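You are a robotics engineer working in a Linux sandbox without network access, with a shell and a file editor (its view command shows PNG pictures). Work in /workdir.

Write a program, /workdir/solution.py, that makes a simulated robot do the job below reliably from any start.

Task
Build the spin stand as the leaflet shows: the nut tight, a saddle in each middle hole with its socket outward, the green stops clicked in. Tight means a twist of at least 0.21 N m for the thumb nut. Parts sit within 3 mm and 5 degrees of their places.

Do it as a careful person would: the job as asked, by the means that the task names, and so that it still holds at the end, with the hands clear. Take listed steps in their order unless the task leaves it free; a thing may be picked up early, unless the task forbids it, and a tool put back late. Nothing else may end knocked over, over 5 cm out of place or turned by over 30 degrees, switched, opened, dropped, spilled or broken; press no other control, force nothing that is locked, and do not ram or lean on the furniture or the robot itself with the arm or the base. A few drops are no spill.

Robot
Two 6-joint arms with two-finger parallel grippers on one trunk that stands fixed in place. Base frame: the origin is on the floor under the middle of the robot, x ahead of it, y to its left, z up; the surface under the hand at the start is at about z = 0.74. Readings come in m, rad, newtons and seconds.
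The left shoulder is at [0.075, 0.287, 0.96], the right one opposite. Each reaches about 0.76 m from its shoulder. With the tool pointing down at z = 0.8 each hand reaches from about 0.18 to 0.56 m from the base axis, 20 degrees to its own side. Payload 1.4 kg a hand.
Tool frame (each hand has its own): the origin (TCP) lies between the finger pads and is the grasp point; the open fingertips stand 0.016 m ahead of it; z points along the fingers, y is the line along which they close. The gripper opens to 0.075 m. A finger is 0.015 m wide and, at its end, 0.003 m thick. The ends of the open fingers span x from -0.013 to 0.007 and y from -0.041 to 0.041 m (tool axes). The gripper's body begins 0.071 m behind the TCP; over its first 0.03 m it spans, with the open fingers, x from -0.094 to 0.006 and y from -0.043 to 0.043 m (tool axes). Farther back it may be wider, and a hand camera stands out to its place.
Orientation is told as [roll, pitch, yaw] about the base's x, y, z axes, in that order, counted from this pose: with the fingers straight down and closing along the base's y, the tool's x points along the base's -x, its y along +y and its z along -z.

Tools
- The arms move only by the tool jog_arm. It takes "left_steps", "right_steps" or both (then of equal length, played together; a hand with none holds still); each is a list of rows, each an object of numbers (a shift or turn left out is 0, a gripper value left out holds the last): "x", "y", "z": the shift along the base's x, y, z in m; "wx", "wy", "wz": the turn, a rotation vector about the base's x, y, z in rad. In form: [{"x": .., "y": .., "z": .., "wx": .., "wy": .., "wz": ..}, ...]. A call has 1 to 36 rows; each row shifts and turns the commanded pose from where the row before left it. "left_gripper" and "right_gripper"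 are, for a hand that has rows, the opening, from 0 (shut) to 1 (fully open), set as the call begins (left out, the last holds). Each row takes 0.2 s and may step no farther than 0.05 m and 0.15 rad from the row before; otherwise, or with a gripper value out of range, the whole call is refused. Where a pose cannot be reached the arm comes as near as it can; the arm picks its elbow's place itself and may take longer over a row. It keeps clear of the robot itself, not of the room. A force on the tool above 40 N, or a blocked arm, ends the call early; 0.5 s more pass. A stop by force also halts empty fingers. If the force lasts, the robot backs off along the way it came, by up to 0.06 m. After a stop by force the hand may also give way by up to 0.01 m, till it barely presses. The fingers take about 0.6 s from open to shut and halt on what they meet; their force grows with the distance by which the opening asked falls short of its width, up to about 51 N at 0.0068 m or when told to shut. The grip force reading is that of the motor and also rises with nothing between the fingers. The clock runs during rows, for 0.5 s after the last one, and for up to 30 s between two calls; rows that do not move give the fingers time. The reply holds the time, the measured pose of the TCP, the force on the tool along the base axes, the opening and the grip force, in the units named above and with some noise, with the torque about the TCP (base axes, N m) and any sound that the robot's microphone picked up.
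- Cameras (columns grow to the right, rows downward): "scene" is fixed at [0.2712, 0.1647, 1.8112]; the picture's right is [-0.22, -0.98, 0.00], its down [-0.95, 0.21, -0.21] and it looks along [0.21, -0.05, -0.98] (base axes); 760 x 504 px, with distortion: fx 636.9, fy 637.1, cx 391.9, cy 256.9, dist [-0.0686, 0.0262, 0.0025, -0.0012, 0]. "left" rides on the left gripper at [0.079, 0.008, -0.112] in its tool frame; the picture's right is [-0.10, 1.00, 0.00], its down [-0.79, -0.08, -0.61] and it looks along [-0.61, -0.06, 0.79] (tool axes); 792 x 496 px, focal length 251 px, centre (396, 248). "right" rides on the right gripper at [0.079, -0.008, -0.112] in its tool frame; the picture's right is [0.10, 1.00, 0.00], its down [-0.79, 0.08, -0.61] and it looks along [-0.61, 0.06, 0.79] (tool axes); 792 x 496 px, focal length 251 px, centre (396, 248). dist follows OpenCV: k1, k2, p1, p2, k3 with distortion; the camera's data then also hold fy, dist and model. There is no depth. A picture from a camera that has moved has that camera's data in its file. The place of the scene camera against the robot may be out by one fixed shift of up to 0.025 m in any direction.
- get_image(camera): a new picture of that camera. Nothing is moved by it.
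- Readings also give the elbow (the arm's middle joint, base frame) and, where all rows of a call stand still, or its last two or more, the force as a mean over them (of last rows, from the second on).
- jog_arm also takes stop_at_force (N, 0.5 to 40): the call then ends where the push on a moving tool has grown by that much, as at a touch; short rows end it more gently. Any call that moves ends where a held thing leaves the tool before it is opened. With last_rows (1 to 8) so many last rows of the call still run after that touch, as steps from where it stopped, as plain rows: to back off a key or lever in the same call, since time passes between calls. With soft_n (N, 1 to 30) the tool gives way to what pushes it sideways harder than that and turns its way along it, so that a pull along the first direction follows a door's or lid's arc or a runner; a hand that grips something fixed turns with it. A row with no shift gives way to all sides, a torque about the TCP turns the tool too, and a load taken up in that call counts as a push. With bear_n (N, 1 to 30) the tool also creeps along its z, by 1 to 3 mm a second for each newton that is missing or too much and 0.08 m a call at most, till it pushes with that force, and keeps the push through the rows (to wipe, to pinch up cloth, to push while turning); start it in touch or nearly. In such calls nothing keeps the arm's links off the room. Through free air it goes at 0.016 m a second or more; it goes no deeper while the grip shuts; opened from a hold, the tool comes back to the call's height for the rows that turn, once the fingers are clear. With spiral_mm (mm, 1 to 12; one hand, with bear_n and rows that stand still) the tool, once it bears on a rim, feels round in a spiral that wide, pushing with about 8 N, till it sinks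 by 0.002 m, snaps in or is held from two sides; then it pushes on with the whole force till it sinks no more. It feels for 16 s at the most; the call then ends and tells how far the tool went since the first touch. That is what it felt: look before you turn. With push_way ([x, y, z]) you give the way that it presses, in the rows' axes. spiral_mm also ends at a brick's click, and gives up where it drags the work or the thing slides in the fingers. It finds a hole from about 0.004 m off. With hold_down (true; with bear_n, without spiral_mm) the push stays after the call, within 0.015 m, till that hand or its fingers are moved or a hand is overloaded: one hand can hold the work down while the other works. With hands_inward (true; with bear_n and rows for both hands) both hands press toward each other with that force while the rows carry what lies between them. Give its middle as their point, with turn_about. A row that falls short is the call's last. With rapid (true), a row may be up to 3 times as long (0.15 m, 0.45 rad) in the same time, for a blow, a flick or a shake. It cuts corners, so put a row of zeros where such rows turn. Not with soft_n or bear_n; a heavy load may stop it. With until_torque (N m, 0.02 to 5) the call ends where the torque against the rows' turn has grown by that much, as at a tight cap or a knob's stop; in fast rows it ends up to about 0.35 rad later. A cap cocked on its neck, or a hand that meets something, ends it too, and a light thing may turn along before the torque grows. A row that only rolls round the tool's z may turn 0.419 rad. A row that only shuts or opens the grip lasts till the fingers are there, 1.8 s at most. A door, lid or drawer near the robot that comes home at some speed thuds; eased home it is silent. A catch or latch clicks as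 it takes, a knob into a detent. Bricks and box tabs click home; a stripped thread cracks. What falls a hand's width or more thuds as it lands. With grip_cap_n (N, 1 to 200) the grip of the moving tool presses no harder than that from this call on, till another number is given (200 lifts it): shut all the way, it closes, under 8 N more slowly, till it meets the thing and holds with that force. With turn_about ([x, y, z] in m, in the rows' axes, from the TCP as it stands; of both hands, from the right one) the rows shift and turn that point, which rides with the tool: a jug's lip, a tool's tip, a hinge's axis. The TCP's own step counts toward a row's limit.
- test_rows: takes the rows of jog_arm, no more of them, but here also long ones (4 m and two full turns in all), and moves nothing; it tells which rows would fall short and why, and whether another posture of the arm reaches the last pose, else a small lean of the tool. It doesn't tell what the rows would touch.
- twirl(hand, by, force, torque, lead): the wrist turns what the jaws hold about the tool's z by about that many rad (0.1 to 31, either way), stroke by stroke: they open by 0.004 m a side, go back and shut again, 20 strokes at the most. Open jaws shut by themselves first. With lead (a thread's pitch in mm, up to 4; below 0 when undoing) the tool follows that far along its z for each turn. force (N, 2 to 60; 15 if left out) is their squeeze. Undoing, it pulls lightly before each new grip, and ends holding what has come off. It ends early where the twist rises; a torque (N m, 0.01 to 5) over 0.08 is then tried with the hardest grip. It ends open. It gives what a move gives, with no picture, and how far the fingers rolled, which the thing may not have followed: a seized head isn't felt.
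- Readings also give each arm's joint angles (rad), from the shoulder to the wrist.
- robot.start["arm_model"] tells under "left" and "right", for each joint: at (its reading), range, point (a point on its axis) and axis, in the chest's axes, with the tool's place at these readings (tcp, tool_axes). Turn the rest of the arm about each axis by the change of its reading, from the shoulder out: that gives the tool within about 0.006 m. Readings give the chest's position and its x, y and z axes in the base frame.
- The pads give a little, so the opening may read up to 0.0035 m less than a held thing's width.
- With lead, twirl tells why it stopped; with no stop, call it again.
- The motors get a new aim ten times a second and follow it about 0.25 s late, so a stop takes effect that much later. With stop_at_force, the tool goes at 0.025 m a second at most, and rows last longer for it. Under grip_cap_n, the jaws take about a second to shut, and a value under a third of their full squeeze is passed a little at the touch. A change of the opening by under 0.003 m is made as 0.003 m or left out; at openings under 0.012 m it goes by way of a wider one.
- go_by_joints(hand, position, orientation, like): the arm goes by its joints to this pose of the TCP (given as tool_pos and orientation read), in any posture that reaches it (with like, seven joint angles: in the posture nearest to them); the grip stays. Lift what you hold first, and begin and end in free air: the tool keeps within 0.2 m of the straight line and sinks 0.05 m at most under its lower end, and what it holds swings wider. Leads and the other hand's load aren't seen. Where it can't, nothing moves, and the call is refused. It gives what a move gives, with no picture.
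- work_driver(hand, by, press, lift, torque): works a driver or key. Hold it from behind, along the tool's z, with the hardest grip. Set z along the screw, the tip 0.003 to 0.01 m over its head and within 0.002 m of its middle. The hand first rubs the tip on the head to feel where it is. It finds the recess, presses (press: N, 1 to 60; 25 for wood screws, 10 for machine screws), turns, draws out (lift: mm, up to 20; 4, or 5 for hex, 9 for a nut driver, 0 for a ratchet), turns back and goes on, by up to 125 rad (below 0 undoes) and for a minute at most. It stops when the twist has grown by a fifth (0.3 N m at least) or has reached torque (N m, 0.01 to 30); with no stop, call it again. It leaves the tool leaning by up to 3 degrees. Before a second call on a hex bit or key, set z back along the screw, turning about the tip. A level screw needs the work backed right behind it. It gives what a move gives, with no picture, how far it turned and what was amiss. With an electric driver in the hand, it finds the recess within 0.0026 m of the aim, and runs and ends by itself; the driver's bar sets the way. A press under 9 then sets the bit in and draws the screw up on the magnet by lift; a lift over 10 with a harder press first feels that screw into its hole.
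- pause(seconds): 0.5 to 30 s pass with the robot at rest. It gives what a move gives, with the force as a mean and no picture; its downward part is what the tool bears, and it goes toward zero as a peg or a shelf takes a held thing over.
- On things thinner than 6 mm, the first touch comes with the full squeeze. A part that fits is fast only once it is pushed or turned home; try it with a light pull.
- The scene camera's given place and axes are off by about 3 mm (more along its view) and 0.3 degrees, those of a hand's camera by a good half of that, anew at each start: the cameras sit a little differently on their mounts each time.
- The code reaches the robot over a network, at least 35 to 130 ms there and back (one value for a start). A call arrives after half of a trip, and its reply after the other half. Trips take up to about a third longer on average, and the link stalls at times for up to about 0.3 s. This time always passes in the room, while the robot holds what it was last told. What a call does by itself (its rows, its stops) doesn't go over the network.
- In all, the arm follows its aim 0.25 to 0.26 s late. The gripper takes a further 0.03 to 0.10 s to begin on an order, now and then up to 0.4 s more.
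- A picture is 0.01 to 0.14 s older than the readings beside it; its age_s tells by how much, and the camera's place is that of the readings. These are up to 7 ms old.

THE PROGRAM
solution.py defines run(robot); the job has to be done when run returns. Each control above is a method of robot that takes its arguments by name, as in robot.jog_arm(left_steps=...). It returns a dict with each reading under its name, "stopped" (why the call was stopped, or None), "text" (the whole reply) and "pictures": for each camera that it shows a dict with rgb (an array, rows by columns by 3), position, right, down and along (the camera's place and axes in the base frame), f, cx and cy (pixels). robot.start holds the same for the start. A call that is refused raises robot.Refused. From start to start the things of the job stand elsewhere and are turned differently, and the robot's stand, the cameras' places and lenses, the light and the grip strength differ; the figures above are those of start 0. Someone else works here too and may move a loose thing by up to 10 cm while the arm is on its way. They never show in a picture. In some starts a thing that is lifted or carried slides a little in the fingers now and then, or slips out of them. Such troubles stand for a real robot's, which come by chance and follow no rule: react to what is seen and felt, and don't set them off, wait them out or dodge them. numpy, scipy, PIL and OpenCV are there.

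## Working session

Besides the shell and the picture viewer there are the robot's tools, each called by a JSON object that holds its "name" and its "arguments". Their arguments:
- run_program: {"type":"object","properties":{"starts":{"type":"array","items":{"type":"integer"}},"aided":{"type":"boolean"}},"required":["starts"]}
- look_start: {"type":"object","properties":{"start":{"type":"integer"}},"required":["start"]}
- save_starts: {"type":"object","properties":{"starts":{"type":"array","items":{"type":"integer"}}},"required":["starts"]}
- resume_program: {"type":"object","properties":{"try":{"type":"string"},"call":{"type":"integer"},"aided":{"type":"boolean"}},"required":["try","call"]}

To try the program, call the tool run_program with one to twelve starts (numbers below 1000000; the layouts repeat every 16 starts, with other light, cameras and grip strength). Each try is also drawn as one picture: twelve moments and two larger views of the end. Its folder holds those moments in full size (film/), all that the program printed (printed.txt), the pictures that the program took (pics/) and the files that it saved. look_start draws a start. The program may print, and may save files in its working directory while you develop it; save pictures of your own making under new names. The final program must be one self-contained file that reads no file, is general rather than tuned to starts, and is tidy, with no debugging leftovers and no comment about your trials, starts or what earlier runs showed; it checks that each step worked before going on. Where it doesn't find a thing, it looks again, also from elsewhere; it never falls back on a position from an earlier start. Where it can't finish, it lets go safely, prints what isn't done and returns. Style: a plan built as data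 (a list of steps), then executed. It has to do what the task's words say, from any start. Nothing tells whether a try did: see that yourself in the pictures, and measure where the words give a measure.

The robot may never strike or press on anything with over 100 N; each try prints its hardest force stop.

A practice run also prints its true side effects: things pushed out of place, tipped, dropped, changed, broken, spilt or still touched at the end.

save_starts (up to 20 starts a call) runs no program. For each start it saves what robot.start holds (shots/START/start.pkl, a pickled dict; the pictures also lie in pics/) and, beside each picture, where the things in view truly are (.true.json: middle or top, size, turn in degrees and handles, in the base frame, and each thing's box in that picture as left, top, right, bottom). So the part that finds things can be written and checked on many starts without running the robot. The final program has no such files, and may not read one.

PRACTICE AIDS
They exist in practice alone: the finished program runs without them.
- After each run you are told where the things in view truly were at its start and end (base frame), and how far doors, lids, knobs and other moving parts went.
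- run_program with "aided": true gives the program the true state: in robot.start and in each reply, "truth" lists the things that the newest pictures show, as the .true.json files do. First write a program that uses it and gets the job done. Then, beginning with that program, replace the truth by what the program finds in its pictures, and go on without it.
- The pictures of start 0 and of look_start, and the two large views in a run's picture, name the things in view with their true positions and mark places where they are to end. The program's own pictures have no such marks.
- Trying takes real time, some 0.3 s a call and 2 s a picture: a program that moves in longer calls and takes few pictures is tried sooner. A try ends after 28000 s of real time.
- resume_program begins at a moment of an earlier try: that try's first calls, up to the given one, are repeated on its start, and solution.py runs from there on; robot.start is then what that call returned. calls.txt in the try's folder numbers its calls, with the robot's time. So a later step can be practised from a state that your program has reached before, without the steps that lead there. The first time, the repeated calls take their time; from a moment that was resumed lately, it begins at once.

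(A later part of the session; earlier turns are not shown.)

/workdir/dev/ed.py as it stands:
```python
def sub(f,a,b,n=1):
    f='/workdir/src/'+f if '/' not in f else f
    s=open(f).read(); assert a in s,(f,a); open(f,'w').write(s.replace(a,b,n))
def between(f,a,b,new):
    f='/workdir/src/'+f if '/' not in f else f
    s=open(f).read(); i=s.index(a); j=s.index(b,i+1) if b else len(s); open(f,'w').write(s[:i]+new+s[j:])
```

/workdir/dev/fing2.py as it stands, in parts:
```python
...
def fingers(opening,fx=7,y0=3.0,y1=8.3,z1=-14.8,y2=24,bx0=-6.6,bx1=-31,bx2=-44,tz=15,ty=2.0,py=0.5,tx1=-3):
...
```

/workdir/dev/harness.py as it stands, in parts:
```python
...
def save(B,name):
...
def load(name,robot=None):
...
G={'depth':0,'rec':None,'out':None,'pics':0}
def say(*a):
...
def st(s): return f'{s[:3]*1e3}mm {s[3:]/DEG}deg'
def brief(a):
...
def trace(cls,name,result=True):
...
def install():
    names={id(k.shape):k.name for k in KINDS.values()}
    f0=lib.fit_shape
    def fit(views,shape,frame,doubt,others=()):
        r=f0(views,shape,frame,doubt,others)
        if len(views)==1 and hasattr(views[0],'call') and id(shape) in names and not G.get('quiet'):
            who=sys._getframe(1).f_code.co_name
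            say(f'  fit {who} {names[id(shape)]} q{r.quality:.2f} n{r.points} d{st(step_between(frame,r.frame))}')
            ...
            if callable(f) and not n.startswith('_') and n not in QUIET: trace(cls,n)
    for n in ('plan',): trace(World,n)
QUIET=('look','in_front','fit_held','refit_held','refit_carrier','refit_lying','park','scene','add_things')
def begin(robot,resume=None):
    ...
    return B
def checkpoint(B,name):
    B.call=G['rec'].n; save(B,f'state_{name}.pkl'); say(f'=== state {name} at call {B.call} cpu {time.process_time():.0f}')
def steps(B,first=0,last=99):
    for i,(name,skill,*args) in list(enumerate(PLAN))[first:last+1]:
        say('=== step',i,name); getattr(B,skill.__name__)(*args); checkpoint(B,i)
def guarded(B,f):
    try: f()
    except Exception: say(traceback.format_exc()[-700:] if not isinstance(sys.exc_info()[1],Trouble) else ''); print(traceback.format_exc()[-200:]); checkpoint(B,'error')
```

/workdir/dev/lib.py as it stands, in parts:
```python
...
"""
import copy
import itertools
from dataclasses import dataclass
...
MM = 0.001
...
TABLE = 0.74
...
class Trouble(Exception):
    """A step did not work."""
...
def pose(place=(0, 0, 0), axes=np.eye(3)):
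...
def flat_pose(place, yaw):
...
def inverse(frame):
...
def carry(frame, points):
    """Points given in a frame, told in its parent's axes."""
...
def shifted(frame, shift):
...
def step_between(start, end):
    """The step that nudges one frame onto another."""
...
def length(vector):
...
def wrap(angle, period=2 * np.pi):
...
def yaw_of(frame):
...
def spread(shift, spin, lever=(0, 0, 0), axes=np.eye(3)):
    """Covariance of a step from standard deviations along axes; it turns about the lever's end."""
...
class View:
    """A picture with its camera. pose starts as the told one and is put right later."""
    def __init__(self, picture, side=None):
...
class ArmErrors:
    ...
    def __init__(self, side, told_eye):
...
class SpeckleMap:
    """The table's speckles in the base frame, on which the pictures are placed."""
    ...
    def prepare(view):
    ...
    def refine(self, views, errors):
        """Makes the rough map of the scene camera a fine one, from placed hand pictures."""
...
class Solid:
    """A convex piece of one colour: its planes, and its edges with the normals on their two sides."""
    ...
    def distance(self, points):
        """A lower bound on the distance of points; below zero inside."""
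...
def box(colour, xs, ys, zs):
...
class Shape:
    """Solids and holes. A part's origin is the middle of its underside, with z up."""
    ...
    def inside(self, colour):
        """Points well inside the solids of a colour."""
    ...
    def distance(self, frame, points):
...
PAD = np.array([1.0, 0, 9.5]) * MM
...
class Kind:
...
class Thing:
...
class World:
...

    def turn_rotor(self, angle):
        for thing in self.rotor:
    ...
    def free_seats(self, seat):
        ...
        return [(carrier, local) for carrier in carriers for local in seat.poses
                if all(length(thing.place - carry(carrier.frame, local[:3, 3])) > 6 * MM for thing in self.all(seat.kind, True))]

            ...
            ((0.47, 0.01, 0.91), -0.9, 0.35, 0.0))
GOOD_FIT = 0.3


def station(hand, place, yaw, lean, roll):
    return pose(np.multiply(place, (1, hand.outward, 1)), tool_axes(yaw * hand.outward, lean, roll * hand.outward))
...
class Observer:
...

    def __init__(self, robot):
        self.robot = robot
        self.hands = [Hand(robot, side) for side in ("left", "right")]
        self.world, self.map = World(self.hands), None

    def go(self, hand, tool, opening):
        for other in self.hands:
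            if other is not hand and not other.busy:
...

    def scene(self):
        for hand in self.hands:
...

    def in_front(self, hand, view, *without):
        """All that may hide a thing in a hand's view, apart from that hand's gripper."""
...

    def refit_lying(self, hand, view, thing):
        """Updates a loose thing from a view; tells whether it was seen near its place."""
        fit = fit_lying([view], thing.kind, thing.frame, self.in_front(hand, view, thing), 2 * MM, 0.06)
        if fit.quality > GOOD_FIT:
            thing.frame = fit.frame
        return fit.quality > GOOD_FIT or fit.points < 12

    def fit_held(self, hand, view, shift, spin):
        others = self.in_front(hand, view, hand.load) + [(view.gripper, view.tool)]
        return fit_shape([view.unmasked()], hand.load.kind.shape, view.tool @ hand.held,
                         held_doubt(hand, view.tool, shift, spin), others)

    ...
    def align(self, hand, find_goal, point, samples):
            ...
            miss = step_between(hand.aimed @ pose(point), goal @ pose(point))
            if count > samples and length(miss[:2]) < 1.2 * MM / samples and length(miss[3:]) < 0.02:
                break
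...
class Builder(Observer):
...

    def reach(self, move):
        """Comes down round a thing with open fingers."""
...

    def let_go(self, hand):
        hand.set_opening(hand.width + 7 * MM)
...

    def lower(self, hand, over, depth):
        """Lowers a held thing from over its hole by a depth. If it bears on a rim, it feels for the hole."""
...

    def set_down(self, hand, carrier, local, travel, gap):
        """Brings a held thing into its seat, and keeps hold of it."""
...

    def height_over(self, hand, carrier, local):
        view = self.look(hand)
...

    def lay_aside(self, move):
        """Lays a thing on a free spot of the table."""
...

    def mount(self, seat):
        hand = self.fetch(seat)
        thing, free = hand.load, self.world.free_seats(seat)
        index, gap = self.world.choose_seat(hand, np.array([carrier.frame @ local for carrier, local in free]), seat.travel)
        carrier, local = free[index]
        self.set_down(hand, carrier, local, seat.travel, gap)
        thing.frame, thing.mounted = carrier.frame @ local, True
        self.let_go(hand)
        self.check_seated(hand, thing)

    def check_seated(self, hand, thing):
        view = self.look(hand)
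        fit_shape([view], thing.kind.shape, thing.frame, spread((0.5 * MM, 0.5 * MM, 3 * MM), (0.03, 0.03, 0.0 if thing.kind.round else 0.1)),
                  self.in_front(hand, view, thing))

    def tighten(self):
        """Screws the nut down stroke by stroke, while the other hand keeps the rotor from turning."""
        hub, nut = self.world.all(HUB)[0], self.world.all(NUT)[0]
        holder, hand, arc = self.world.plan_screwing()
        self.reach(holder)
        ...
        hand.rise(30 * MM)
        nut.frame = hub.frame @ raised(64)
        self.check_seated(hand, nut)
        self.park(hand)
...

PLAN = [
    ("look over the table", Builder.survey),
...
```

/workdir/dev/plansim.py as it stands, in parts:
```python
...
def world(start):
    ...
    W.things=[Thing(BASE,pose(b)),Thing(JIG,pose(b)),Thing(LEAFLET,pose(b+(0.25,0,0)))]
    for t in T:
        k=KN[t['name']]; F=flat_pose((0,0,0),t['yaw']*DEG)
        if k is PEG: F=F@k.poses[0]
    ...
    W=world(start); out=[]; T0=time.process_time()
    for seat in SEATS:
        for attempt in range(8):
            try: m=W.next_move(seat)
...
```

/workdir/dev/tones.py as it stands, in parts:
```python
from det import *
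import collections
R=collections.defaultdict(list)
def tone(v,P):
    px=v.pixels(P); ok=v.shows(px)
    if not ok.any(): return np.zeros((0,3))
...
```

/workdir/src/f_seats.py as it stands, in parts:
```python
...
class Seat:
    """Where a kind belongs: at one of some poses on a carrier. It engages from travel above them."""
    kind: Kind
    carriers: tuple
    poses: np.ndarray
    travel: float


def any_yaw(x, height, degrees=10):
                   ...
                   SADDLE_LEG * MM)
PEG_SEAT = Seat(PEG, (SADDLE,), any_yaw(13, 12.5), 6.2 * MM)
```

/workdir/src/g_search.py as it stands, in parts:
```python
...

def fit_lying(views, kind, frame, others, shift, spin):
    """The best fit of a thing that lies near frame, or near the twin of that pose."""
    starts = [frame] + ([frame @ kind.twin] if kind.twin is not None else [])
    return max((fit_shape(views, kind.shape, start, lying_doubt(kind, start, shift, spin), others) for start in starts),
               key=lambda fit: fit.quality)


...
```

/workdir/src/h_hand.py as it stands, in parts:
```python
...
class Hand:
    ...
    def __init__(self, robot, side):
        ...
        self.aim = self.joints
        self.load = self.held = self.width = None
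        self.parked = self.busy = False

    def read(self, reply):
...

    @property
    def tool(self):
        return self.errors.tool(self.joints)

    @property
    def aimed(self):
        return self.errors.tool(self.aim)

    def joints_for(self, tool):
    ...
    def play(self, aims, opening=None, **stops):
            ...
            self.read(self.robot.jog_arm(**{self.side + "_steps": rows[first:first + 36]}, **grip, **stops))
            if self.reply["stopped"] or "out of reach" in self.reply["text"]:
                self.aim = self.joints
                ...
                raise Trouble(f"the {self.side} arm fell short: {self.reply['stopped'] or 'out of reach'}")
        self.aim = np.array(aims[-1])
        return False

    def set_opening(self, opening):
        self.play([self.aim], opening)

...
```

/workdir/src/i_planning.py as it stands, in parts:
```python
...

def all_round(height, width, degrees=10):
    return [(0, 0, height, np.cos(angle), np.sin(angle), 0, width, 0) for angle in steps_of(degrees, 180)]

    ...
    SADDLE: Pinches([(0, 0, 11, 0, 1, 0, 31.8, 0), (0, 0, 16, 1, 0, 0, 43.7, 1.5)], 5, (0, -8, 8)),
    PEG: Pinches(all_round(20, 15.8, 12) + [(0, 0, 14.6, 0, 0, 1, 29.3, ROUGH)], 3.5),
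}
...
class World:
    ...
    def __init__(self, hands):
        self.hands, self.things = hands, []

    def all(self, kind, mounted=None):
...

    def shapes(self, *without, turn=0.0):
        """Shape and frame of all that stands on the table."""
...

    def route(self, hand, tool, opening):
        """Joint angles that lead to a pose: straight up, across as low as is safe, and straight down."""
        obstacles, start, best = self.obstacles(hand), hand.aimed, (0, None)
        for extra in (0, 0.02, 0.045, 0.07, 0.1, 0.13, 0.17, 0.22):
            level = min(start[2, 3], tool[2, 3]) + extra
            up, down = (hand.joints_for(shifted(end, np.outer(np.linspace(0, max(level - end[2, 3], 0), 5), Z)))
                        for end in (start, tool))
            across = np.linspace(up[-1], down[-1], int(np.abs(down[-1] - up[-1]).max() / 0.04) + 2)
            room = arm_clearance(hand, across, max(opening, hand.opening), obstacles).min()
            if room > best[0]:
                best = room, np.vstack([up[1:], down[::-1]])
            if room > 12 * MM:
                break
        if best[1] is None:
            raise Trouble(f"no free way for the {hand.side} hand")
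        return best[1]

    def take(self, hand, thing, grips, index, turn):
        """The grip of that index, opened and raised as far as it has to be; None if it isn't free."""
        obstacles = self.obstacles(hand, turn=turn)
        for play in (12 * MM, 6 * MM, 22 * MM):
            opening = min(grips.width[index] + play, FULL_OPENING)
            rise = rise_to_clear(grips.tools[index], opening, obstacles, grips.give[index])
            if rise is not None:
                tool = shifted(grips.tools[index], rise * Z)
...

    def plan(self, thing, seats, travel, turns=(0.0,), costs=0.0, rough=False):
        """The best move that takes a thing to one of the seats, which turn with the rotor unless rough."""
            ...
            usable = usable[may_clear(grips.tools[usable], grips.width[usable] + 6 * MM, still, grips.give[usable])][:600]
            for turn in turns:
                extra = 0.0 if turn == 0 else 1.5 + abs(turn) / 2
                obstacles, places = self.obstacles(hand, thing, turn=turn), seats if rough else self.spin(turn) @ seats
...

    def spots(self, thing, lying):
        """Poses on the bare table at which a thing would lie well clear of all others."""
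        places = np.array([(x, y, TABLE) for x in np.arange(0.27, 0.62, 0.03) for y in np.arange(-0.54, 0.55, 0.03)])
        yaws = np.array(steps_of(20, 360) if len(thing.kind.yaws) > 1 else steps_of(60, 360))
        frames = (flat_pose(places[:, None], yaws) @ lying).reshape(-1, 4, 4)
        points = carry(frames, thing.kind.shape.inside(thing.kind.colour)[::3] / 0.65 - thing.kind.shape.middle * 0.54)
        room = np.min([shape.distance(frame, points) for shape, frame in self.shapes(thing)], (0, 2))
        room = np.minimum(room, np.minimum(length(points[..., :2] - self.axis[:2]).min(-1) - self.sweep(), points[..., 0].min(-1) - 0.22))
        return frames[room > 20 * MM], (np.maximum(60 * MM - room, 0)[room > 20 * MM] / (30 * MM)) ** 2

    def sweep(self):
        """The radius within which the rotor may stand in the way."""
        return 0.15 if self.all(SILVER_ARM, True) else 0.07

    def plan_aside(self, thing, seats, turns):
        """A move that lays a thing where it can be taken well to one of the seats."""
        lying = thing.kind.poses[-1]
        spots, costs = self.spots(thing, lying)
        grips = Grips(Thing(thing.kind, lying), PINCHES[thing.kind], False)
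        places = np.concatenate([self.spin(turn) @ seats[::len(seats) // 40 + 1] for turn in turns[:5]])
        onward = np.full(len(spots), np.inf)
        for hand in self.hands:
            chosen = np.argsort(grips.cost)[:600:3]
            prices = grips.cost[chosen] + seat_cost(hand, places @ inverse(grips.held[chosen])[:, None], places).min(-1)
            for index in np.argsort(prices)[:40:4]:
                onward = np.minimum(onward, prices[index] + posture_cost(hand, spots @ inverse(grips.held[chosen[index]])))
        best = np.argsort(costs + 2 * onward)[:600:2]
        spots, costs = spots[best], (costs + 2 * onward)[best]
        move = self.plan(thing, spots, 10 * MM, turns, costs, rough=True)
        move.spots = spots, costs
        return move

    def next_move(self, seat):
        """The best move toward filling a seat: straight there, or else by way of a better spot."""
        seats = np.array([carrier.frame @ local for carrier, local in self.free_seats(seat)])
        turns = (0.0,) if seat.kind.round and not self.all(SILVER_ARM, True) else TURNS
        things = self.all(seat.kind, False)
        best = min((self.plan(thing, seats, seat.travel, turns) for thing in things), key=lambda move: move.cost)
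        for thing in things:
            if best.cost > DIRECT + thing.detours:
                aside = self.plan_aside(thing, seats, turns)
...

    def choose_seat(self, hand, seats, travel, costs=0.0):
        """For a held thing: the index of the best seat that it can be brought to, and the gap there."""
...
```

```bash
cd /workdir/dev; python3 - <<'EOF'
from ed import *
# ---- seats
sub('f_seats.py','''    """Where a kind belongs: at one of some poses on a carrier. It engages from travel above them."""
    kind: Kind
    carriers: tuple
    poses: np.ndarray
    travel: float
''','''    """Where a kind belongs: at one of some poses on a carrier. It engages from travel above them."""
    kind: Kind
    carriers: tuple
    poses: np.ndarray
    travel: float
    clicks: bool = False
''')
sub('f_seats.py','any_yaw(13, 12.5), 6.2 * MM)','any_yaw(13, 10.5), 8.2 * MM, clicks=True)')
# ---- search
sub('g_search.py','''def fit_lying(views, kind, frame, others, shift, spin):
    """The best fit of a thing that lies near frame, or near the twin of that pose."""
    starts = [frame] + ([frame @ kind.twin] if kind.twin is not None else [])
    return max((fit_shape(views, kind.shape, start, lying_doubt(kind, start, shift, spin), others) for start in starts),
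               key=lambda fit: fit.quality)
''','''def fit_lying(views, kind, frame, others, shift, spin, favour=1.0):
    """The fit of a thing that lies near frame, or near the twin of that pose if that is better by favour."""
    starts = [frame] + ([frame @ kind.twin] if kind.twin is not None else [])
    fits = [fit_shape(views, kind.shape, start, lying_doubt(kind, start, shift, spin), others) for start in starts]
    return fits[-1] if fits[-1].quality > favour * fits[0].quality else fits[0]
''')
# ---- hand
sub('h_hand.py','''        self.load = self.held = self.width = None
''','''        self.load = self.held = self.width = None
        self.heard = ""
''')
sub('h_hand.py','''    @property
    def aimed(self):
        return self.errors.tool(self.aim)
''','''    @property
    def aimed(self):
        return self.errors.tool(self.aim)

    @property
    def lost_load(self):
        return self.load is not None and self.opening < self.width - 8 * MM
''')
sub('h_hand.py','''            if self.reply["stopped"] or "out of reach" in self.reply["text"]:''','''            self.heard += self.reply.get("heard") or ""
            if self.reply["stopped"] or "out of reach" in self.reply["text"]:''')
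sub('h_hand.py','''        self.aim = np.array(aims[-1])
        return False
''','''        self.aim = np.array(aims[-1])
        if self.lost_load:
            raise Trouble(f"the {self.load.kind.name} slipped out of the fingers")
        return False
''')
# ---- planning
sub('i_planning.py','''        self.hands, self.things = hands, []
''','''        self.hands, self.things, self.table = hands, [], None
''')
sub('i_planning.py','''    def shapes(self, *without, turn=0.0):''','''    def seat_frames(self, seat):
        return np.array([carrier.frame @ local for carrier, local in self.free_seats(seat)])

    def foreseen(self, seat):
        """The world as it will be when the saddles' or the stops' turn has come."""
        world = copy.copy(self)
        world.things = [thing for thing in self.things if thing.kind in (BASE, JIG, LEAFLET, PEG, seat.kind)]
        for earlier in (HUB_SEAT, SILVER_SEAT, BLACK_SEAT, NUT_SEAT) + (SADDLE_SEAT,) * 4 * (seat is PEG_SEAT):
            world.things.append(Thing(earlier.kind, world.seat_frames(earlier)[0], mounted=True))
        return world

    def shapes(self, *without, turn=0.0):''')
between('i_planning.py','''    def route(self''','''    def take(self''','''    def route(self, hand, tool, opening):
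        """Joint angles that lead to a pose: straight up, across as low as is safe, and straight down.

        The way across stays over the height of the loose parts, since they may have been moved.
        """
        tallest = 80 if self.all(HUB, False) and hand.load not in self.all(HUB) else 20
        layer = Shape([box(None, (190, 900), (-720, 720), (0, tallest))]), pose(TABLE * Z)
        obstacles, start, best = self.obstacles(hand), hand.aimed, (0, None)
        for extra in (0, 0.02, 0.045, 0.07, 0.1, 0.13, 0.17, 0.22):
            level = min(start[2, 3], tool[2, 3]) + extra
            up, down = (hand.joints_for(shifted(end, np.outer(np.linspace(0, max(level - end[2, 3], 0), 5), Z)))
                        for end in (start, tool))
            across = np.linspace(up[-1], down[-1], int(np.abs(down[-1] - up[-1]).max() / 0.04) + 2)
            room = arm_clearance(hand, across, max(opening, hand.opening), obstacles).min()
            room = min(room, max(arm_clearance(hand, across, opening, [layer]).min() + 7 * MM, 8 * MM))
            if room > best[0]:
                best = room, np.vstack([up[1:], down[::-1]])
            if room > 12 * MM:
                break
        if best[1] is None:
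            raise Trouble(f"no free way for the {hand.side} hand")
        return best[1]

''')
between('i_planning.py','''    def spots(self''','''    def choose_seat''','''    def spots(self, thing, lying):
        """Poses on the bare table at which a thing would lie well clear of all others and of the rotor's sweep."""
        places = np.array([(x, y, TABLE) for x in np.arange(0.27, 0.62, 0.03) for y in np.arange(-0.48, 0.49, 0.03)])
        yaws = np.array(steps_of(20, 360) if len(thing.kind.yaws) > 1 else steps_of(60, 360))
        frames = (flat_pose(places[:, None], yaws) @ lying).reshape(-1, 4, 4)
        points = carry(frames, thing.kind.shape.inside(thing.kind.colour)[::3] / 0.65 - thing.kind.shape.middle * 0.54)
        sweep = 0.16 if thing.kind in (SADDLE, PEG) or self.all(SILVER_ARM, True) else 0.07
        room = np.min([shape.distance(frame, points) for shape, frame in self.shapes(thing)]
                      + [length(points[..., :2] - self.axis[:2]) - sweep, -self.table.distance(points) - 10 * MM], (0, 2))
        return frames[room > 20 * MM], (np.maximum(60 * MM - room, 0)[room > 20 * MM] / (30 * MM)) ** 2

    def good_spots(self, thing, seats):
        """Free spots with their costs: low where the thing can be taken well to one of the seats."""
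        lying = thing.kind.poses[-1]
        spots, costs = self.spots(thing, lying)
        grips = Grips(Thing(thing.kind, lying), PINCHES[thing.kind], False)
        places = np.concatenate([self.spin(turn) @ seats[::len(seats) // 40 + 1] for turn in TURNS[:5]])
        onward = np.full(len(spots), np.inf)
        for hand in self.hands:
            chosen = np.argsort(grips.cost)[:600:3]
            prices = grips.cost[chosen] + seat_cost(hand, places @ inverse(grips.held[chosen])[:, None], places).min(-1)
            for index in np.argsort(prices)[:40:4]:
                onward = np.minimum(onward, prices[index] + posture_cost(hand, spots @ inverse(grips.held[chosen[index]])))
        best = np.argsort(costs + 2 * onward)[:600:2]
        return spots[best], (costs + 2 * onward)[best]

    def turns(self, kind):
        """The turns of the rotor that may help with a kind of part."""
        return TURNS if self.all(SILVER_ARM, True) or (self.all(HUB, True) and not kind.round) else TURNS[:1]

    def plan_aside(self, thing, seats):
        """A move that lays a thing where it can be taken well to one of the seats."""
        spots, costs = self.good_spots(thing, seats)
        move = self.plan(thing, spots, 10 * MM, costs, rough=True)
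        move.spots = spots, costs
        return move

    def next_move(self, seat):
        """The best move toward filling a seat: straight there, or else by way of a better spot."""
        seats, things = self.seat_frames(seat), self.all(seat.kind, False)
        if not things:
            raise Trouble(f"no {seat.kind.name} in sight")
        best = min((self.plan(thing, seats, seat.travel) for thing in things), key=lambda move: move.cost)
        for thing in things:
            if best.cost > DIRECT + thing.detours:
                aside = self.plan_aside(thing, seats)
                if aside.hand and (best.hand is None or aside.cost < best.cost + ROUGH):
                    return aside
        if best.hand is None:
            raise Trouble(f"no way to bring the {seat.kind.name} to its place")
        return best

    def early_move(self, seat):
        """A move that lays a thing aside now, because the rotor would make that harder; None if none does."""
        later = self.foreseen(seat)
        seats = later.seat_frames(seat)
        for thing in self.all(seat.kind, False):
            if not thing.detours and length(thing.place - self.axis) < 0.24 and later.plan(thing, seats, seat.travel).cost > DIRECT:
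                move = self.plan_aside(thing, seats)
                if move.cost < later.plan_aside(thing, seats).cost - 1:
                    return move
        return None

''')
sub('i_planning.py','def plan(self, thing, seats, travel, turns=(0.0,), costs=0.0, rough=False):','def plan(self, thing, seats, travel, costs=0.0, rough=False):')
sub('i_planning.py','            for turn in turns:\n','            for turn in self.turns(thing.kind):\n')
sub('i_planning.py','''    PEG: Pinches(all_round(20, 15.8, 12) + [(0, 0, 14.6, 0, 0, 1, 29.3, ROUGH)], 3.5),''','''    PEG: Pinches(all_round(20, 15.8, 12) + all_round(13, 15.8, 12, ROUGH + 2) + all_round(26, 15.8, 12, ROUGH + 2)
                 + [(0, 0, 14.6, 0, 0, 1, 29.3, ROUGH)], 3.5),''')
sub('i_planning.py','''def all_round(height, width, degrees=10):
    return [(0, 0, height, np.cos(angle), np.sin(angle), 0, width, 0) for angle in steps_of(degrees, 180)]''','''def all_round(height, width, degrees=10, cost=0):
    return [(0, 0, height, np.cos(angle), np.sin(angle), 0, width, cost) for angle in steps_of(degrees, 180)]''')
sub('/workdir/dev/plansim.py','''    for t in T:
        k=KN''','''    W.table=box(None,(200,850),(-520,600),(0,2000))
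    for t in T:
        k=KN''')
sub('/workdir/dev/plansim.py','''    for seat in SEATS:
''','''    for seat in (SADDLE_SEAT,PEG_SEAT):
        while (m:=W.early_move(seat)):
            h,t=m.hand,m.thing; spots,costs=m.spots; h.load,h.held,h.width=t,m.held,m.width
            i,gap=W.choose_seat(h,spots,10*MM,costs); h.load=None; old=t.middle; t.frame=spots[i]; t.detours+=3
            out.append(f'EARLY {t.kind.name.split()[0]} {old[:2].round(2)}>{t.middle[:2].round(2)} {h.side[0]} c{m.cost:.1f} [{describe(m.tool)}]')
    for seat in SEATS:
''')
EOF
cd ..; python3 build.py; cd dev; (python3 plansim.py 0 1 2 3 4 5 6 7 > ../tmp/p0.txt &  python3 plansim.py 8 9 10 11 12 13 14 15 > ../tmp/p1.txt; wait); cat ../tmp/p0.txt ../tmp/p1.txt
```

```text
0 [0.46 0.06] 16s screw160 | T-30 | ASIDE green [ 0.4  -0.08]>[ 0.3  -0.24] r c3.4 [y47 l-0 r18]
1 [0.46 0.16] 13s EARLY green [0.34 0.16]>[0.33 0.48] l c2.6 [y-28 l-0 r6] | screw160 | T-120 | T-30 | T90 | ASIDE green [ 0.66 -0.2 ]>[ 0.3  -0.09] r c10.5 [y11 l32 r0]
2 [0.46 0.16] 15s EARLY green [0.58 0.15]>[ 0.3  -0.15] l c3.3 [y30 l20 r-6] | EARLY green [0.57 0.1 ]>[0.36 0.42] l c3.6 [y-61 l20 r6] | T-60 | screw148 | T120 | T-90
3 [0.46 0.06] 10s T60 | screw160 | T-60 | T-30
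4 [0.46 0.11] 11s EARLY green [0.29 0.11]>[0.45 0.48] l c2.6 [y-46 l-0 r6] | screw160 | T-60 | T-30
5 [0.51 0.11] 15s black arm: NONE [ 0.711 -0.069  0.74 ] | screw96 | T-150 | T30 | ASIDE green [ 0.43 -0.24]>[ 0.39 -0.42] r c2.6 [y61 l-0 r-6] | ASIDE green [ 0.4  -0.08]>[ 0.3  -0.06] r c2.7 [y-6 l-0 r6]
6 [0.46 0.11] 11s screw160 | T-60 | T-30 | ASIDE green [ 0.67 -0.  ]>[ 0.3  -0.21] l c13.4 [y-19 l52 r6]
7 [0.46 0.06] 20s EARLY green [0.58 0.05]>[0.51 0.48] l c3.9 [y84 l-4 r-18] | ASIDE silver [0.67 0.26]>[0.33 0.33] l c4.8 [y119 l-28 r-7] | screw160 | T60 | ASIDE green [ 0.39 -0.14]>[ 0.3  -0.18] r c2.6 [y29 l0 r6]
8 [0.46 0.01] 11s screw140 | ASIDE green [ 0.36 -0.39]>[ 0.48 -0.42] r c2.6 [y-50 l-0 r-6] | ASIDE green [ 0.7  -0.24]>[ 0.27 -0.12] r c13.3 [y0 l40 r-0] | T30
9 [0.51 0.11] 20s ASIDE black [ 0.68 -0.13]>[ 0.27 -0.06] r c4.1 [y-106 l-25 r14] | screw156 | T-30 | T-30 | T-30 | ASIDE green [ 0.56 -0.24]>[ 0.3  -0.15] r c2.7 [y-64 l8 r6] | T30 | ASIDE green [0.47 0.  ]>[ 0.3  -0.06] r c3.7 [y-42 l0 r18]
10 [0.46 0.06] 27s screw160 | ASIDE green [ 0.4  -0.12]>[ 0.51 -0.33] r c2.6 [y-13 l0 r6] | ASIDE green [ 0.42 -0.3 ]>[ 0.39 -0.33] r c2.6 [y-27 l0 r-6] | ASIDE green [ 0.35 -0.08]>[0.33 0.33] l c2.6 [y36 l4 r-6]
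11 [ 0.46 -0.04] 20s screw160 | T-60 | T-90 | ASIDE green [ 0.4  -0.22]>[0.3  0.15] r c2.6 [y-10 l0 r-6] | T-30 | ASIDE green [ 0.57 -0.1 ]>[ 0.42 -0.42] r c3.8 [y-87 l-20 r6]
12 [0.51 0.01] 8s screw116 | T90 | ASIDE green [ 0.37 -0.27]>[ 0.33 -0.18] r c2.6 [y-19 l-0 r-6] | T60
13 [0.46 0.16] 12s EARLY green [0.56 0.09]>[ 0.33 -0.06] l c3.9 [y1 l20 r-6] | ASIDE silver [0.68 0.27]>[0.3  0.18] l c9.1 [y-64 l48 r7] | screw148 | T120 | ASIDE green [0.69 0.01]>[ 0.3  -0.03] l c13.5 [y-43 l52 r6]
14 [0.46 0.06] 13s EARLY saddle [0.58 0.06]>[0.3  0.48] l c2.0 [y-22 l24 r0] | screw160 | T60 | ASIDE green [ 0.66 -0.22]>[ 0.33 -0.18] r c8.6 [y-29 l32 r6]
15 [0.46 0.06] 12s T30 | screw156 | T-120 | ASIDE green [ 0.48 -0.25]>[ 0.3  -0.12] r c2.6 [y-44 l-0 r-6] | ASIDE green [ 0.69 -0.15]>[ 0.3  -0.09] r c7.8 [y43 l44 r-6]
```

```bash
cd /workdir/dev; python3 - <<'EOF'
from ed import *
sub('f_seats.py','clicks=True)\n','''clicks=True)
SEATS = (LOWER_RING_SEAT, CAGE_SEAT, UPPER_RING_SEAT, HUB_SEAT, SILVER_SEAT, BLACK_SEAT, DISC_SEAT, NUT_SEAT, SADDLE_SEAT,
         PEG_SEAT)
''')
sub('i_planning.py','carry(carrier.frame, local[:3, 3])) > 6 * MM','carry(carrier.frame, local[:3, 3])) > 8.5 * MM')
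between('j_eyes.py','''GOOD_FIT = 0.3''','''def station''','''DETOURS = ((0, 0, 0), (-0.05, 0.05, 0), (0.02, -0.05, 0.01), (-0.09, -0.02, 0), (0, 0.09, 0.02))
GOOD_FIT = 0.3


''')
between('j_eyes.py','''    def __init__(self, robot):''','''    def go(self''','''    def __init__(self, robot):
        self.robot = robot
        self.hands = [Hand(robot, side) for side in ("left", "right")]
        self.world, self.map, self.scene_pose = World(self.hands), None, None
        self.shifts = itertools.cycle(LOOKOUT_SHIFTS)

''')
sub('j_eyes.py','DETOURS = ','LOOKOUT_SHIFTS = ')
between('j_eyes.py','''    def scene(self):''','''    def in_front(self''','''    def tour(self, hand, shift):
        """Views from a hand's lookouts, after which it parks."""
        views = []
        for (place, *angles), opening in zip(LOOKOUTS, itertools.cycle((FULL_OPENING, 0.035))):
            self.go(hand, station(hand, place + shift, *angles), opening)
            views.append(self.look(hand))
        self.park(hand)
        return views

    def survey(self):
        """Looks over the table, from elsewhere each time, and finds the things that aren't known or have moved."""
        for hand in self.hands:
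            self.park(hand)
        views = [View(self.robot.get_image(camera="scene")["pictures"]["scene"])]
        shift, first = next(self.shifts) + 0.04 * Z * bool(self.world.all(HUB, True)), not self.world.things
        if first:
            self.map = SpeckleMap(views[0])
        else:
            self.map.prepare(views[0])
            views[0].pose = self.scene_pose
        for hand in self.hands:
            own = self.tour(hand, shift)
            if first:
                hand.find_eye(own)
            views += [view for view in own if view.hits]
        if first:
            self.set_up(views)
        else:
            self.review(views)
        for kind in PARTS:
            self.add_things(views, kind)

    def set_up(self, views):
        """Maps the table and finds what stands fixed on it."""
        self.map.refine(views, {hand.side: hand.errors for hand in self.hands})
        self.scene_pose = views[0].pose
        self.world.table = Solid(np.vstack([self.map.spots - Z, self.map.spots + Z]))
        self.add_things(views, BASE)
        if not self.world.things:
            raise Trouble("the base is not in sight")
        self.world.things.append(Thing(JIG, find_jig(views, self.world.all(BASE)[0].frame).frame))
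        self.add_things(views, LEAFLET)

    def add_things(self, views, kind):
        missing = kind.count - len(self.world.all(kind))
        if missing:
            self.world.things += [Thing(kind, fit.frame) for fit in search(views, kind, missing, self.world.shapes())]

    def fit_mounted(self, views, thing, others, spin=0.05, turn=0.0):
        frame = self.world.spin(turn) @ thing.frame
        return fit_shape(best_views(views, thing.kind.shape, frame), thing.kind.shape, frame,
                         spread((MM, MM, 2 * MM), (0.02, 0.02, spin * (len(thing.kind.yaws) > 1 or thing.kind is HUB))), others)

    def review(self, views):
        """Finds how the rotor is turned, and forgets the things that aren't where they were."""
        world = self.world
        guides = world.all(SILVER_ARM, True) or world.all(HUB, True)
        if guides:
            def trial(angle):
                fit = self.fit_mounted(views, guides[0], world.shapes(guides[0], turn=angle), 0.15, angle)
                angle = wrap(yaw_of(fit.frame) - yaw_of(guides[0].frame))
                riders = [self.fit_mounted(views, thing, world.shapes(thing, turn=angle), turn=angle).quality
                          for thing in world.all(SADDLE, True) + world.all(PEG, True) if fit.quality > GOOD_FIT]
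                return 3 * fit.quality + sum(riders) - 0.05 * abs(angle), angle

            world.turn_rotor(max(map(trial, steps_of(20, 360)))[1])
        for thing in [thing for thing in world.things if thing.kind in PARTS and not thing.mounted]:
            fit = fit_lying(best_views(views, thing.kind.shape, thing.frame), thing.kind, thing.frame, world.shapes(thing),
                            2 * MM, 0.06, 1.2)
            if fit.quality > GOOD_FIT:
                thing.frame = fit.frame
            elif fit.points >= 12:
                world.things.remove(thing)
        for saddle in world.all(SADDLE, True):
            fit = self.fit_mounted(views, saddle, world.shapes(saddle))
            if fit.quality < GOOD_FIT or length(fit.frame[:3, 3] - saddle.place) > 4 * MM:
                world.things.remove(saddle)

''')
between('j_eyes.py','''    def refit_lying(self''','''    def fit_held(self''','''    def refit_lying(self, hand, view, thing):
        """Updates a loose thing from a view. One that isn't near its place is forgotten."""
        fit = fit_lying([view], thing.kind, thing.frame, self.in_front(hand, view, thing), 2 * MM, 0.06, 1.08)
        if fit.quality > GOOD_FIT:
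            thing.frame = fit.frame
        elif fit.points >= 12:
            self.world.things.remove(thing)
            raise Trouble(f"the {thing.kind.name} is not where it was")
        return thing.frame

''')
sub('j_eyes.py','''            if count > samples and length''','''            if length(miss[:2]) > 40 * MM or length(miss[3:]) > 0.5:
                raise Trouble(f"the {hand.side} hand's goal is not as planned")
            if count > samples and length''')
# ---- builder
between('k_builder.py','''    def reach(self''','''    def take(self''','''    tight = False

    def reach(self, move):
        """Comes down round a thing with open fingers."""
        hand, thing = move.hand, move.thing
        grip = inverse(thing.frame) @ move.tool
        top = carry(thing.frame, thing.kind.shape.corners)[:, 2].max()
        hover = np.clip(top + 16 * MM - move.tool[2, 3], 8 * MM, 25 * MM) * Z
        refit = self.refit_carrier if thing.mounted else self.refit_lying
        self.go(hand, shifted(move.tool, (0.04 if thing.mounted else 0.08) * Z), move.opening)
        over = self.align(hand, lambda view: shifted(refit(hand, view, thing) @ grip, hover), PAD, 1 if thing.mounted else 2)
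        hand.glide_to(shifted(over, -hover))

''')
between('k_builder.py','''    def let_go(self''','''    def lower(self''','''    def let_go(self, hand, play=7 * MM):
        hand.set_opening(hand.width + play)
        hand.load = None
        hand.rise(25 * MM)

''')
between('k_builder.py','''    def set_down(self''','''    def height_over''','''    def click_in(self, hand, over, depth):
        """Pushes a held thing from over its socket ever harder, then eases off. Tells whether it clicked."""
        rim, home = (shifted(over, -(HOVER + part) * Z) for part in (depth / 2, depth))
        hand.heard = ""
        hand.glide_to(rim, SLOW / 2)
        for force in range(4, 25, 4):
            if "snap" not in hand.heard:
                hand.press(rim, force)
        for force in (4, 0):
            hand.press(home if "snap" in hand.heard else rim, force)
        return "snap" in hand.heard

    def set_down(self, hand, seat, carrier, local, gap):
        """Brings a held thing into its seat, and keeps hold of it."""
        above = (seat.travel + HOVER) * Z

        def goal(view):
            held = inverse(view.tool) @ self.refit_held(hand, view)
            return shifted(self.refit_carrier(hand, view, carrier) @ local, above) @ inverse(held)

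        self.go(hand, shifted(carrier.frame @ local, above + 10 * MM * Z) @ inverse(hand.held), hand.opening)
        for _ in range(3):
            over = self.align(hand, goal, hand.held[:3, 3], 3)
            if seat.clicks:
                seated = self.click_in(hand, over, seat.travel)
            else:
                self.lower(hand, over, seat.travel - gap + 1 * MM)
                seated = self.height_over(hand, carrier, local) < min(gap + 3.5 * MM, seat.travel - 2.5 * MM)
            if seated:
                return
            hand.glide_to(shifted(over, 5 * MM * Z))
        raise Trouble(f"the {hand.load.kind.name} doesn't go into its place")

''')
between('k_builder.py','''    def lay_aside(self''','''    def turn_rotor''','''    def put_down(self, hand, spots, costs):
        """Lays the held thing on the best of some free spots of the table."""
        self.refit_held(hand, self.look(hand))
        index, gap = self.world.choose_seat(hand, spots, 10 * MM, costs)
        self.go(hand, shifted(spots[index], 30 * MM * Z) @ inverse(hand.held), hand.opening)
        over = self.align(hand, lambda view: shifted(spots[index], 10 * MM * Z) @ inverse(hand.held), PAD, 1)
        hand.glide_to(shifted(over, (gap - 11 * MM) * Z))
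        hand.load.frame, hand.load.detours = spots[index], hand.load.detours + 3
        self.let_go(hand)

    def lay_aside(self, move):
        self.take(move)
        self.put_down(move.hand, *move.spots)

    def make_room(self):
        """Lays aside the small parts that would be hard to take from under the rotor."""
        for seat in () if self.world.rotor else (SADDLE_SEAT, PEG_SEAT):
            for move in iter(lambda: self.world.early_move(seat), None):
                self.lay_aside(move)

    def free_hands(self):
        """Lets go of whatever the hands hold, and parks them."""
        for hand in sorted(self.hands, key=lambda hand: hand.busy):
            if hand.lost_load:
                self.world.things.remove(hand.load)
                hand.load = None
            if hand.load:
                self.put_down(hand, *self.world.spots(hand.load, hand.load.kind.poses[-1]))
            elif self.world.things and not hand.parked:
                hand.set_opening(hand.opening + 10 * MM)
                hand.rise(25 * MM)
            hand.busy = False
            self.park(hand)

''')
between('k_builder.py','''    def mount(self''','''    def tighten(self''','''    def mount(self, seat):
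        hand = self.fetch(seat)
        thing, free = hand.load, self.world.free_seats(seat)
        index, gap = self.world.choose_seat(hand, self.world.seat_frames(seat), seat.travel)
        carrier, local = free[index]
        self.set_down(hand, seat, carrier, local, gap)
        thing.frame, thing.mounted = carrier.frame @ local, True
        self.let_go(hand, 18 * MM if seat.clicks else 7 * MM)
        self.check_seated(hand, thing)

    def fill(self, seat):
        while self.world.free_seats(seat):
            self.mount(seat)

    def check_seated(self, hand, thing):
        view = self.look(hand)
        self.fit_mounted([view], thing, self.in_front(hand, view, thing))

''')
sub('k_builder.py','''        hub, nut = self.world.all(HUB)[0], self.world.all(NUT)[0]
''','''        if self.tight:
            return
        hub, nut = self.world.all(HUB)[0], self.world.all(NUT)[0]
''')
sub('k_builder.py','''        nut.frame = hub.frame @ raised(64)
''','''        nut.frame, self.tight = hub.frame @ raised(64), True
''')
between('k_builder.py','''PLAN = [''',None,'''    def inspect(self):
        self.survey()
        for seat in SEATS:
            if self.world.free_seats(seat):
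                raise Trouble(f"a {seat.kind.name} is not in its place")


# ---------------------------------------------------------------- the job

# A step that is done already does nothing, so after any trouble the plan is begun anew.
PLAN = [
    ("freeing the hands", Builder.free_hands),
    ("looking over the table", Builder.survey),
    ("making room for the rotor", Builder.make_room),
    ("the lower bearing ring", Builder.fill, LOWER_RING_SEAT),
    ("the ball cage", Builder.fill, CAGE_SEAT),
    ("the upper bearing ring", Builder.fill, UPPER_RING_SEAT),
    ("the red hub", Builder.fill, HUB_SEAT),
    ("the silver arm", Builder.fill, SILVER_SEAT),
    ("the black arm", Builder.fill, BLACK_SEAT),
    ("the clamp disc", Builder.fill, DISC_SEAT),
    ("the thumb nut", Builder.fill, NUT_SEAT),
    ("tightening the thumb nut", Builder.tighten),
    ("the saddles", Builder.fill, SADDLE_SEAT),
    ("the green stops", Builder.fill, PEG_SEAT),
    ("the last look", Builder.inspect),
]
TRIES = 6


def run(robot):
    carry_out(Builder(robot), PLAN)


def carry_out(builder, plan):
    """Goes through the plan till it is done, or has failed TRIES times with no further part mounted."""
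    failures, reached = collections.Counter(), 0
    while max(failures.values(), default=0) < TRIES:
        try:
            for index, (name, skill, *arguments) in enumerate(plan):
                reached = max(reached, index)
                skill(builder, *arguments)
            print("The spin stand is built.")
            return
        except Exception as trouble:
            print(f"Trouble with {name}: {trouble}")
            failures[len(builder.world.rotor)] += 1
    with contextlib.suppress(Exception):
        builder.free_hands()
    print("Not done:", ", ".join(step[0] for step in plan[reached:]))
''')
sub('k_builder.py','''        return False


    def inspect''','''        return False

    def inspect''')
sub('a_geometry.py','import copy\n','import collections\nimport contextlib\nimport copy\n')
# ---- harness
between('/workdir/dev/harness.py','def checkpoint',None,'''def checkpoint(B,name):
    B.call=G['rec'].n; save(B,f'state_{name}.pkl'); say(f'=== state {name} at call {B.call} cpu {time.process_time():.0f}')
class Enough(BaseException): pass
def drive(B,first=0,last=99,troubles=99):
    """The plan with checkpoints; the first round begins at step first."""
    S={'first':first,'n':0}
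    m0=Builder.mount
    def mount(s,seat): m0(s,seat); checkpoint(s,f'm{len(s.world.rotor)}')
    Builder.mount=mount
    def wrap_step(i,name,skill):
        def f(b,*a):
            if i<S['first']: return
            S['first']=0
            if i>last: raise Enough
            n=G['rec'].n; say('=== step',i,name)
            try: getattr(b,skill.__name__)(*a)
            except Exception as e:
                if not isinstance(e,Trouble): say('ERROR',traceback.format_exc()[-900:])
                S['n']+=1; checkpoint(b,f't{S["n"]}')
                if S['n']>=troubles: print('stop at trouble',e); raise Enough
                raise
            if G['rec'].n>n and skill.__name__ in ('survey','make_room','tighten'): checkpoint(b,f'{skill.__name__}{S["n"]}')
        return f
    try: carry_out(B,[(name,wrap_step(i,name,skill),*a) for i,(name,skill,*a) in enumerate(PLAN)])
    except Enough: pass
def guarded(B,f):
    try: f()
    except Exception: say(traceback.format_exc()[-700:] if not isinstance(sys.exc_info()[1],Trouble) else ''); print(traceback.format_exc()[-200:]); checkpoint(B,'error')
''')
sub('/workdir/dev/harness.py',"QUIET=('look',","QUIET=('fill','fit_mounted','look',")
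sub('/workdir/dev/harness.py',"""    f0=lib.fit_shape
    def fit(views,shape,frame,doubt,others=()):
        r=f0(views,shape,frame,doubt,others)
""","""    f0=lib.fit_shape
    def fit(views,shape,frame,doubt,others=()):
        r=f0(views,shape,frame,doubt,others)
        if len(views)>1 and sys._getframe(2).f_code.co_name=='review': say(f'  fit review {names[id(shape)]} q{r.quality:.2f} n{r.points} d{st(step_between(frame,r.frame))}')
""")
sub('/workdir/dev/harness.py',"""    for n in ('plan',): trace(World,n)""","""    s0=lib.search
    def search(views,kind,count,others):
        r=s0(views,kind,count,others); say('search',kind.name,count,*[f'{brief(Thing(kind,f.frame))} q{f.quality:.2f}' for f in r]); return r
    lib.search=search""")
EOF
sed -i 's/self.shifts = itertools.cycle(LOOKOUT_SHIFTS)/self.surveys = 0/; s/shift, first = next(self.shifts) + 0.04 \* Z \* bool(self.world.all(HUB, True)), not self.world.things/shift = LOOKOUT_SHIFTS[self.surveys % len(LOOKOUT_SHIFTS)] + 0.04 * Z * bool(self.world.all(HUB, True))\n        first, self.surveys = not self.world.things, self.surveys + 1/' ../src/j_eyes.py
cat > tr.sh <<'EOF'
#!/bin/bash
# tr.sh RUN : the outline of a trace
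awk '/=== state t/{print;next} /=== state/{next} /TROUBLE/{if($0!=lt && substr($0,1,4)!=ln)print substr($0,1,170); ln=substr($0,1,4); next} / take \[|turn_rotor -?[0-9]|put_down|feel_down|stopped=|heard=|ERROR|Error|survey$|tighten$/{sub(/  +/," ");print substr($0,1,150)} /height_over/{h=1} h&&/ -> /{if($NF>0.003||$NF<-0.003)print "       height",$NF; h=0}' /workdir/runs/$1/trace.txt
EOF
cd ..; python3 build.py; cat > solution.py <<'EOF'
import sys; sys.path.insert(0,'/workdir/dev')
from harness import *
def run(robot):
    drive(begin(robot),troubles=5)
EOF
python3 -c "
import sys; sys.path.insert(0,'dev'); import harness"; python3 -m pyflakes dev/lib.py 2>/dev/null
```

```text
(no output)
```

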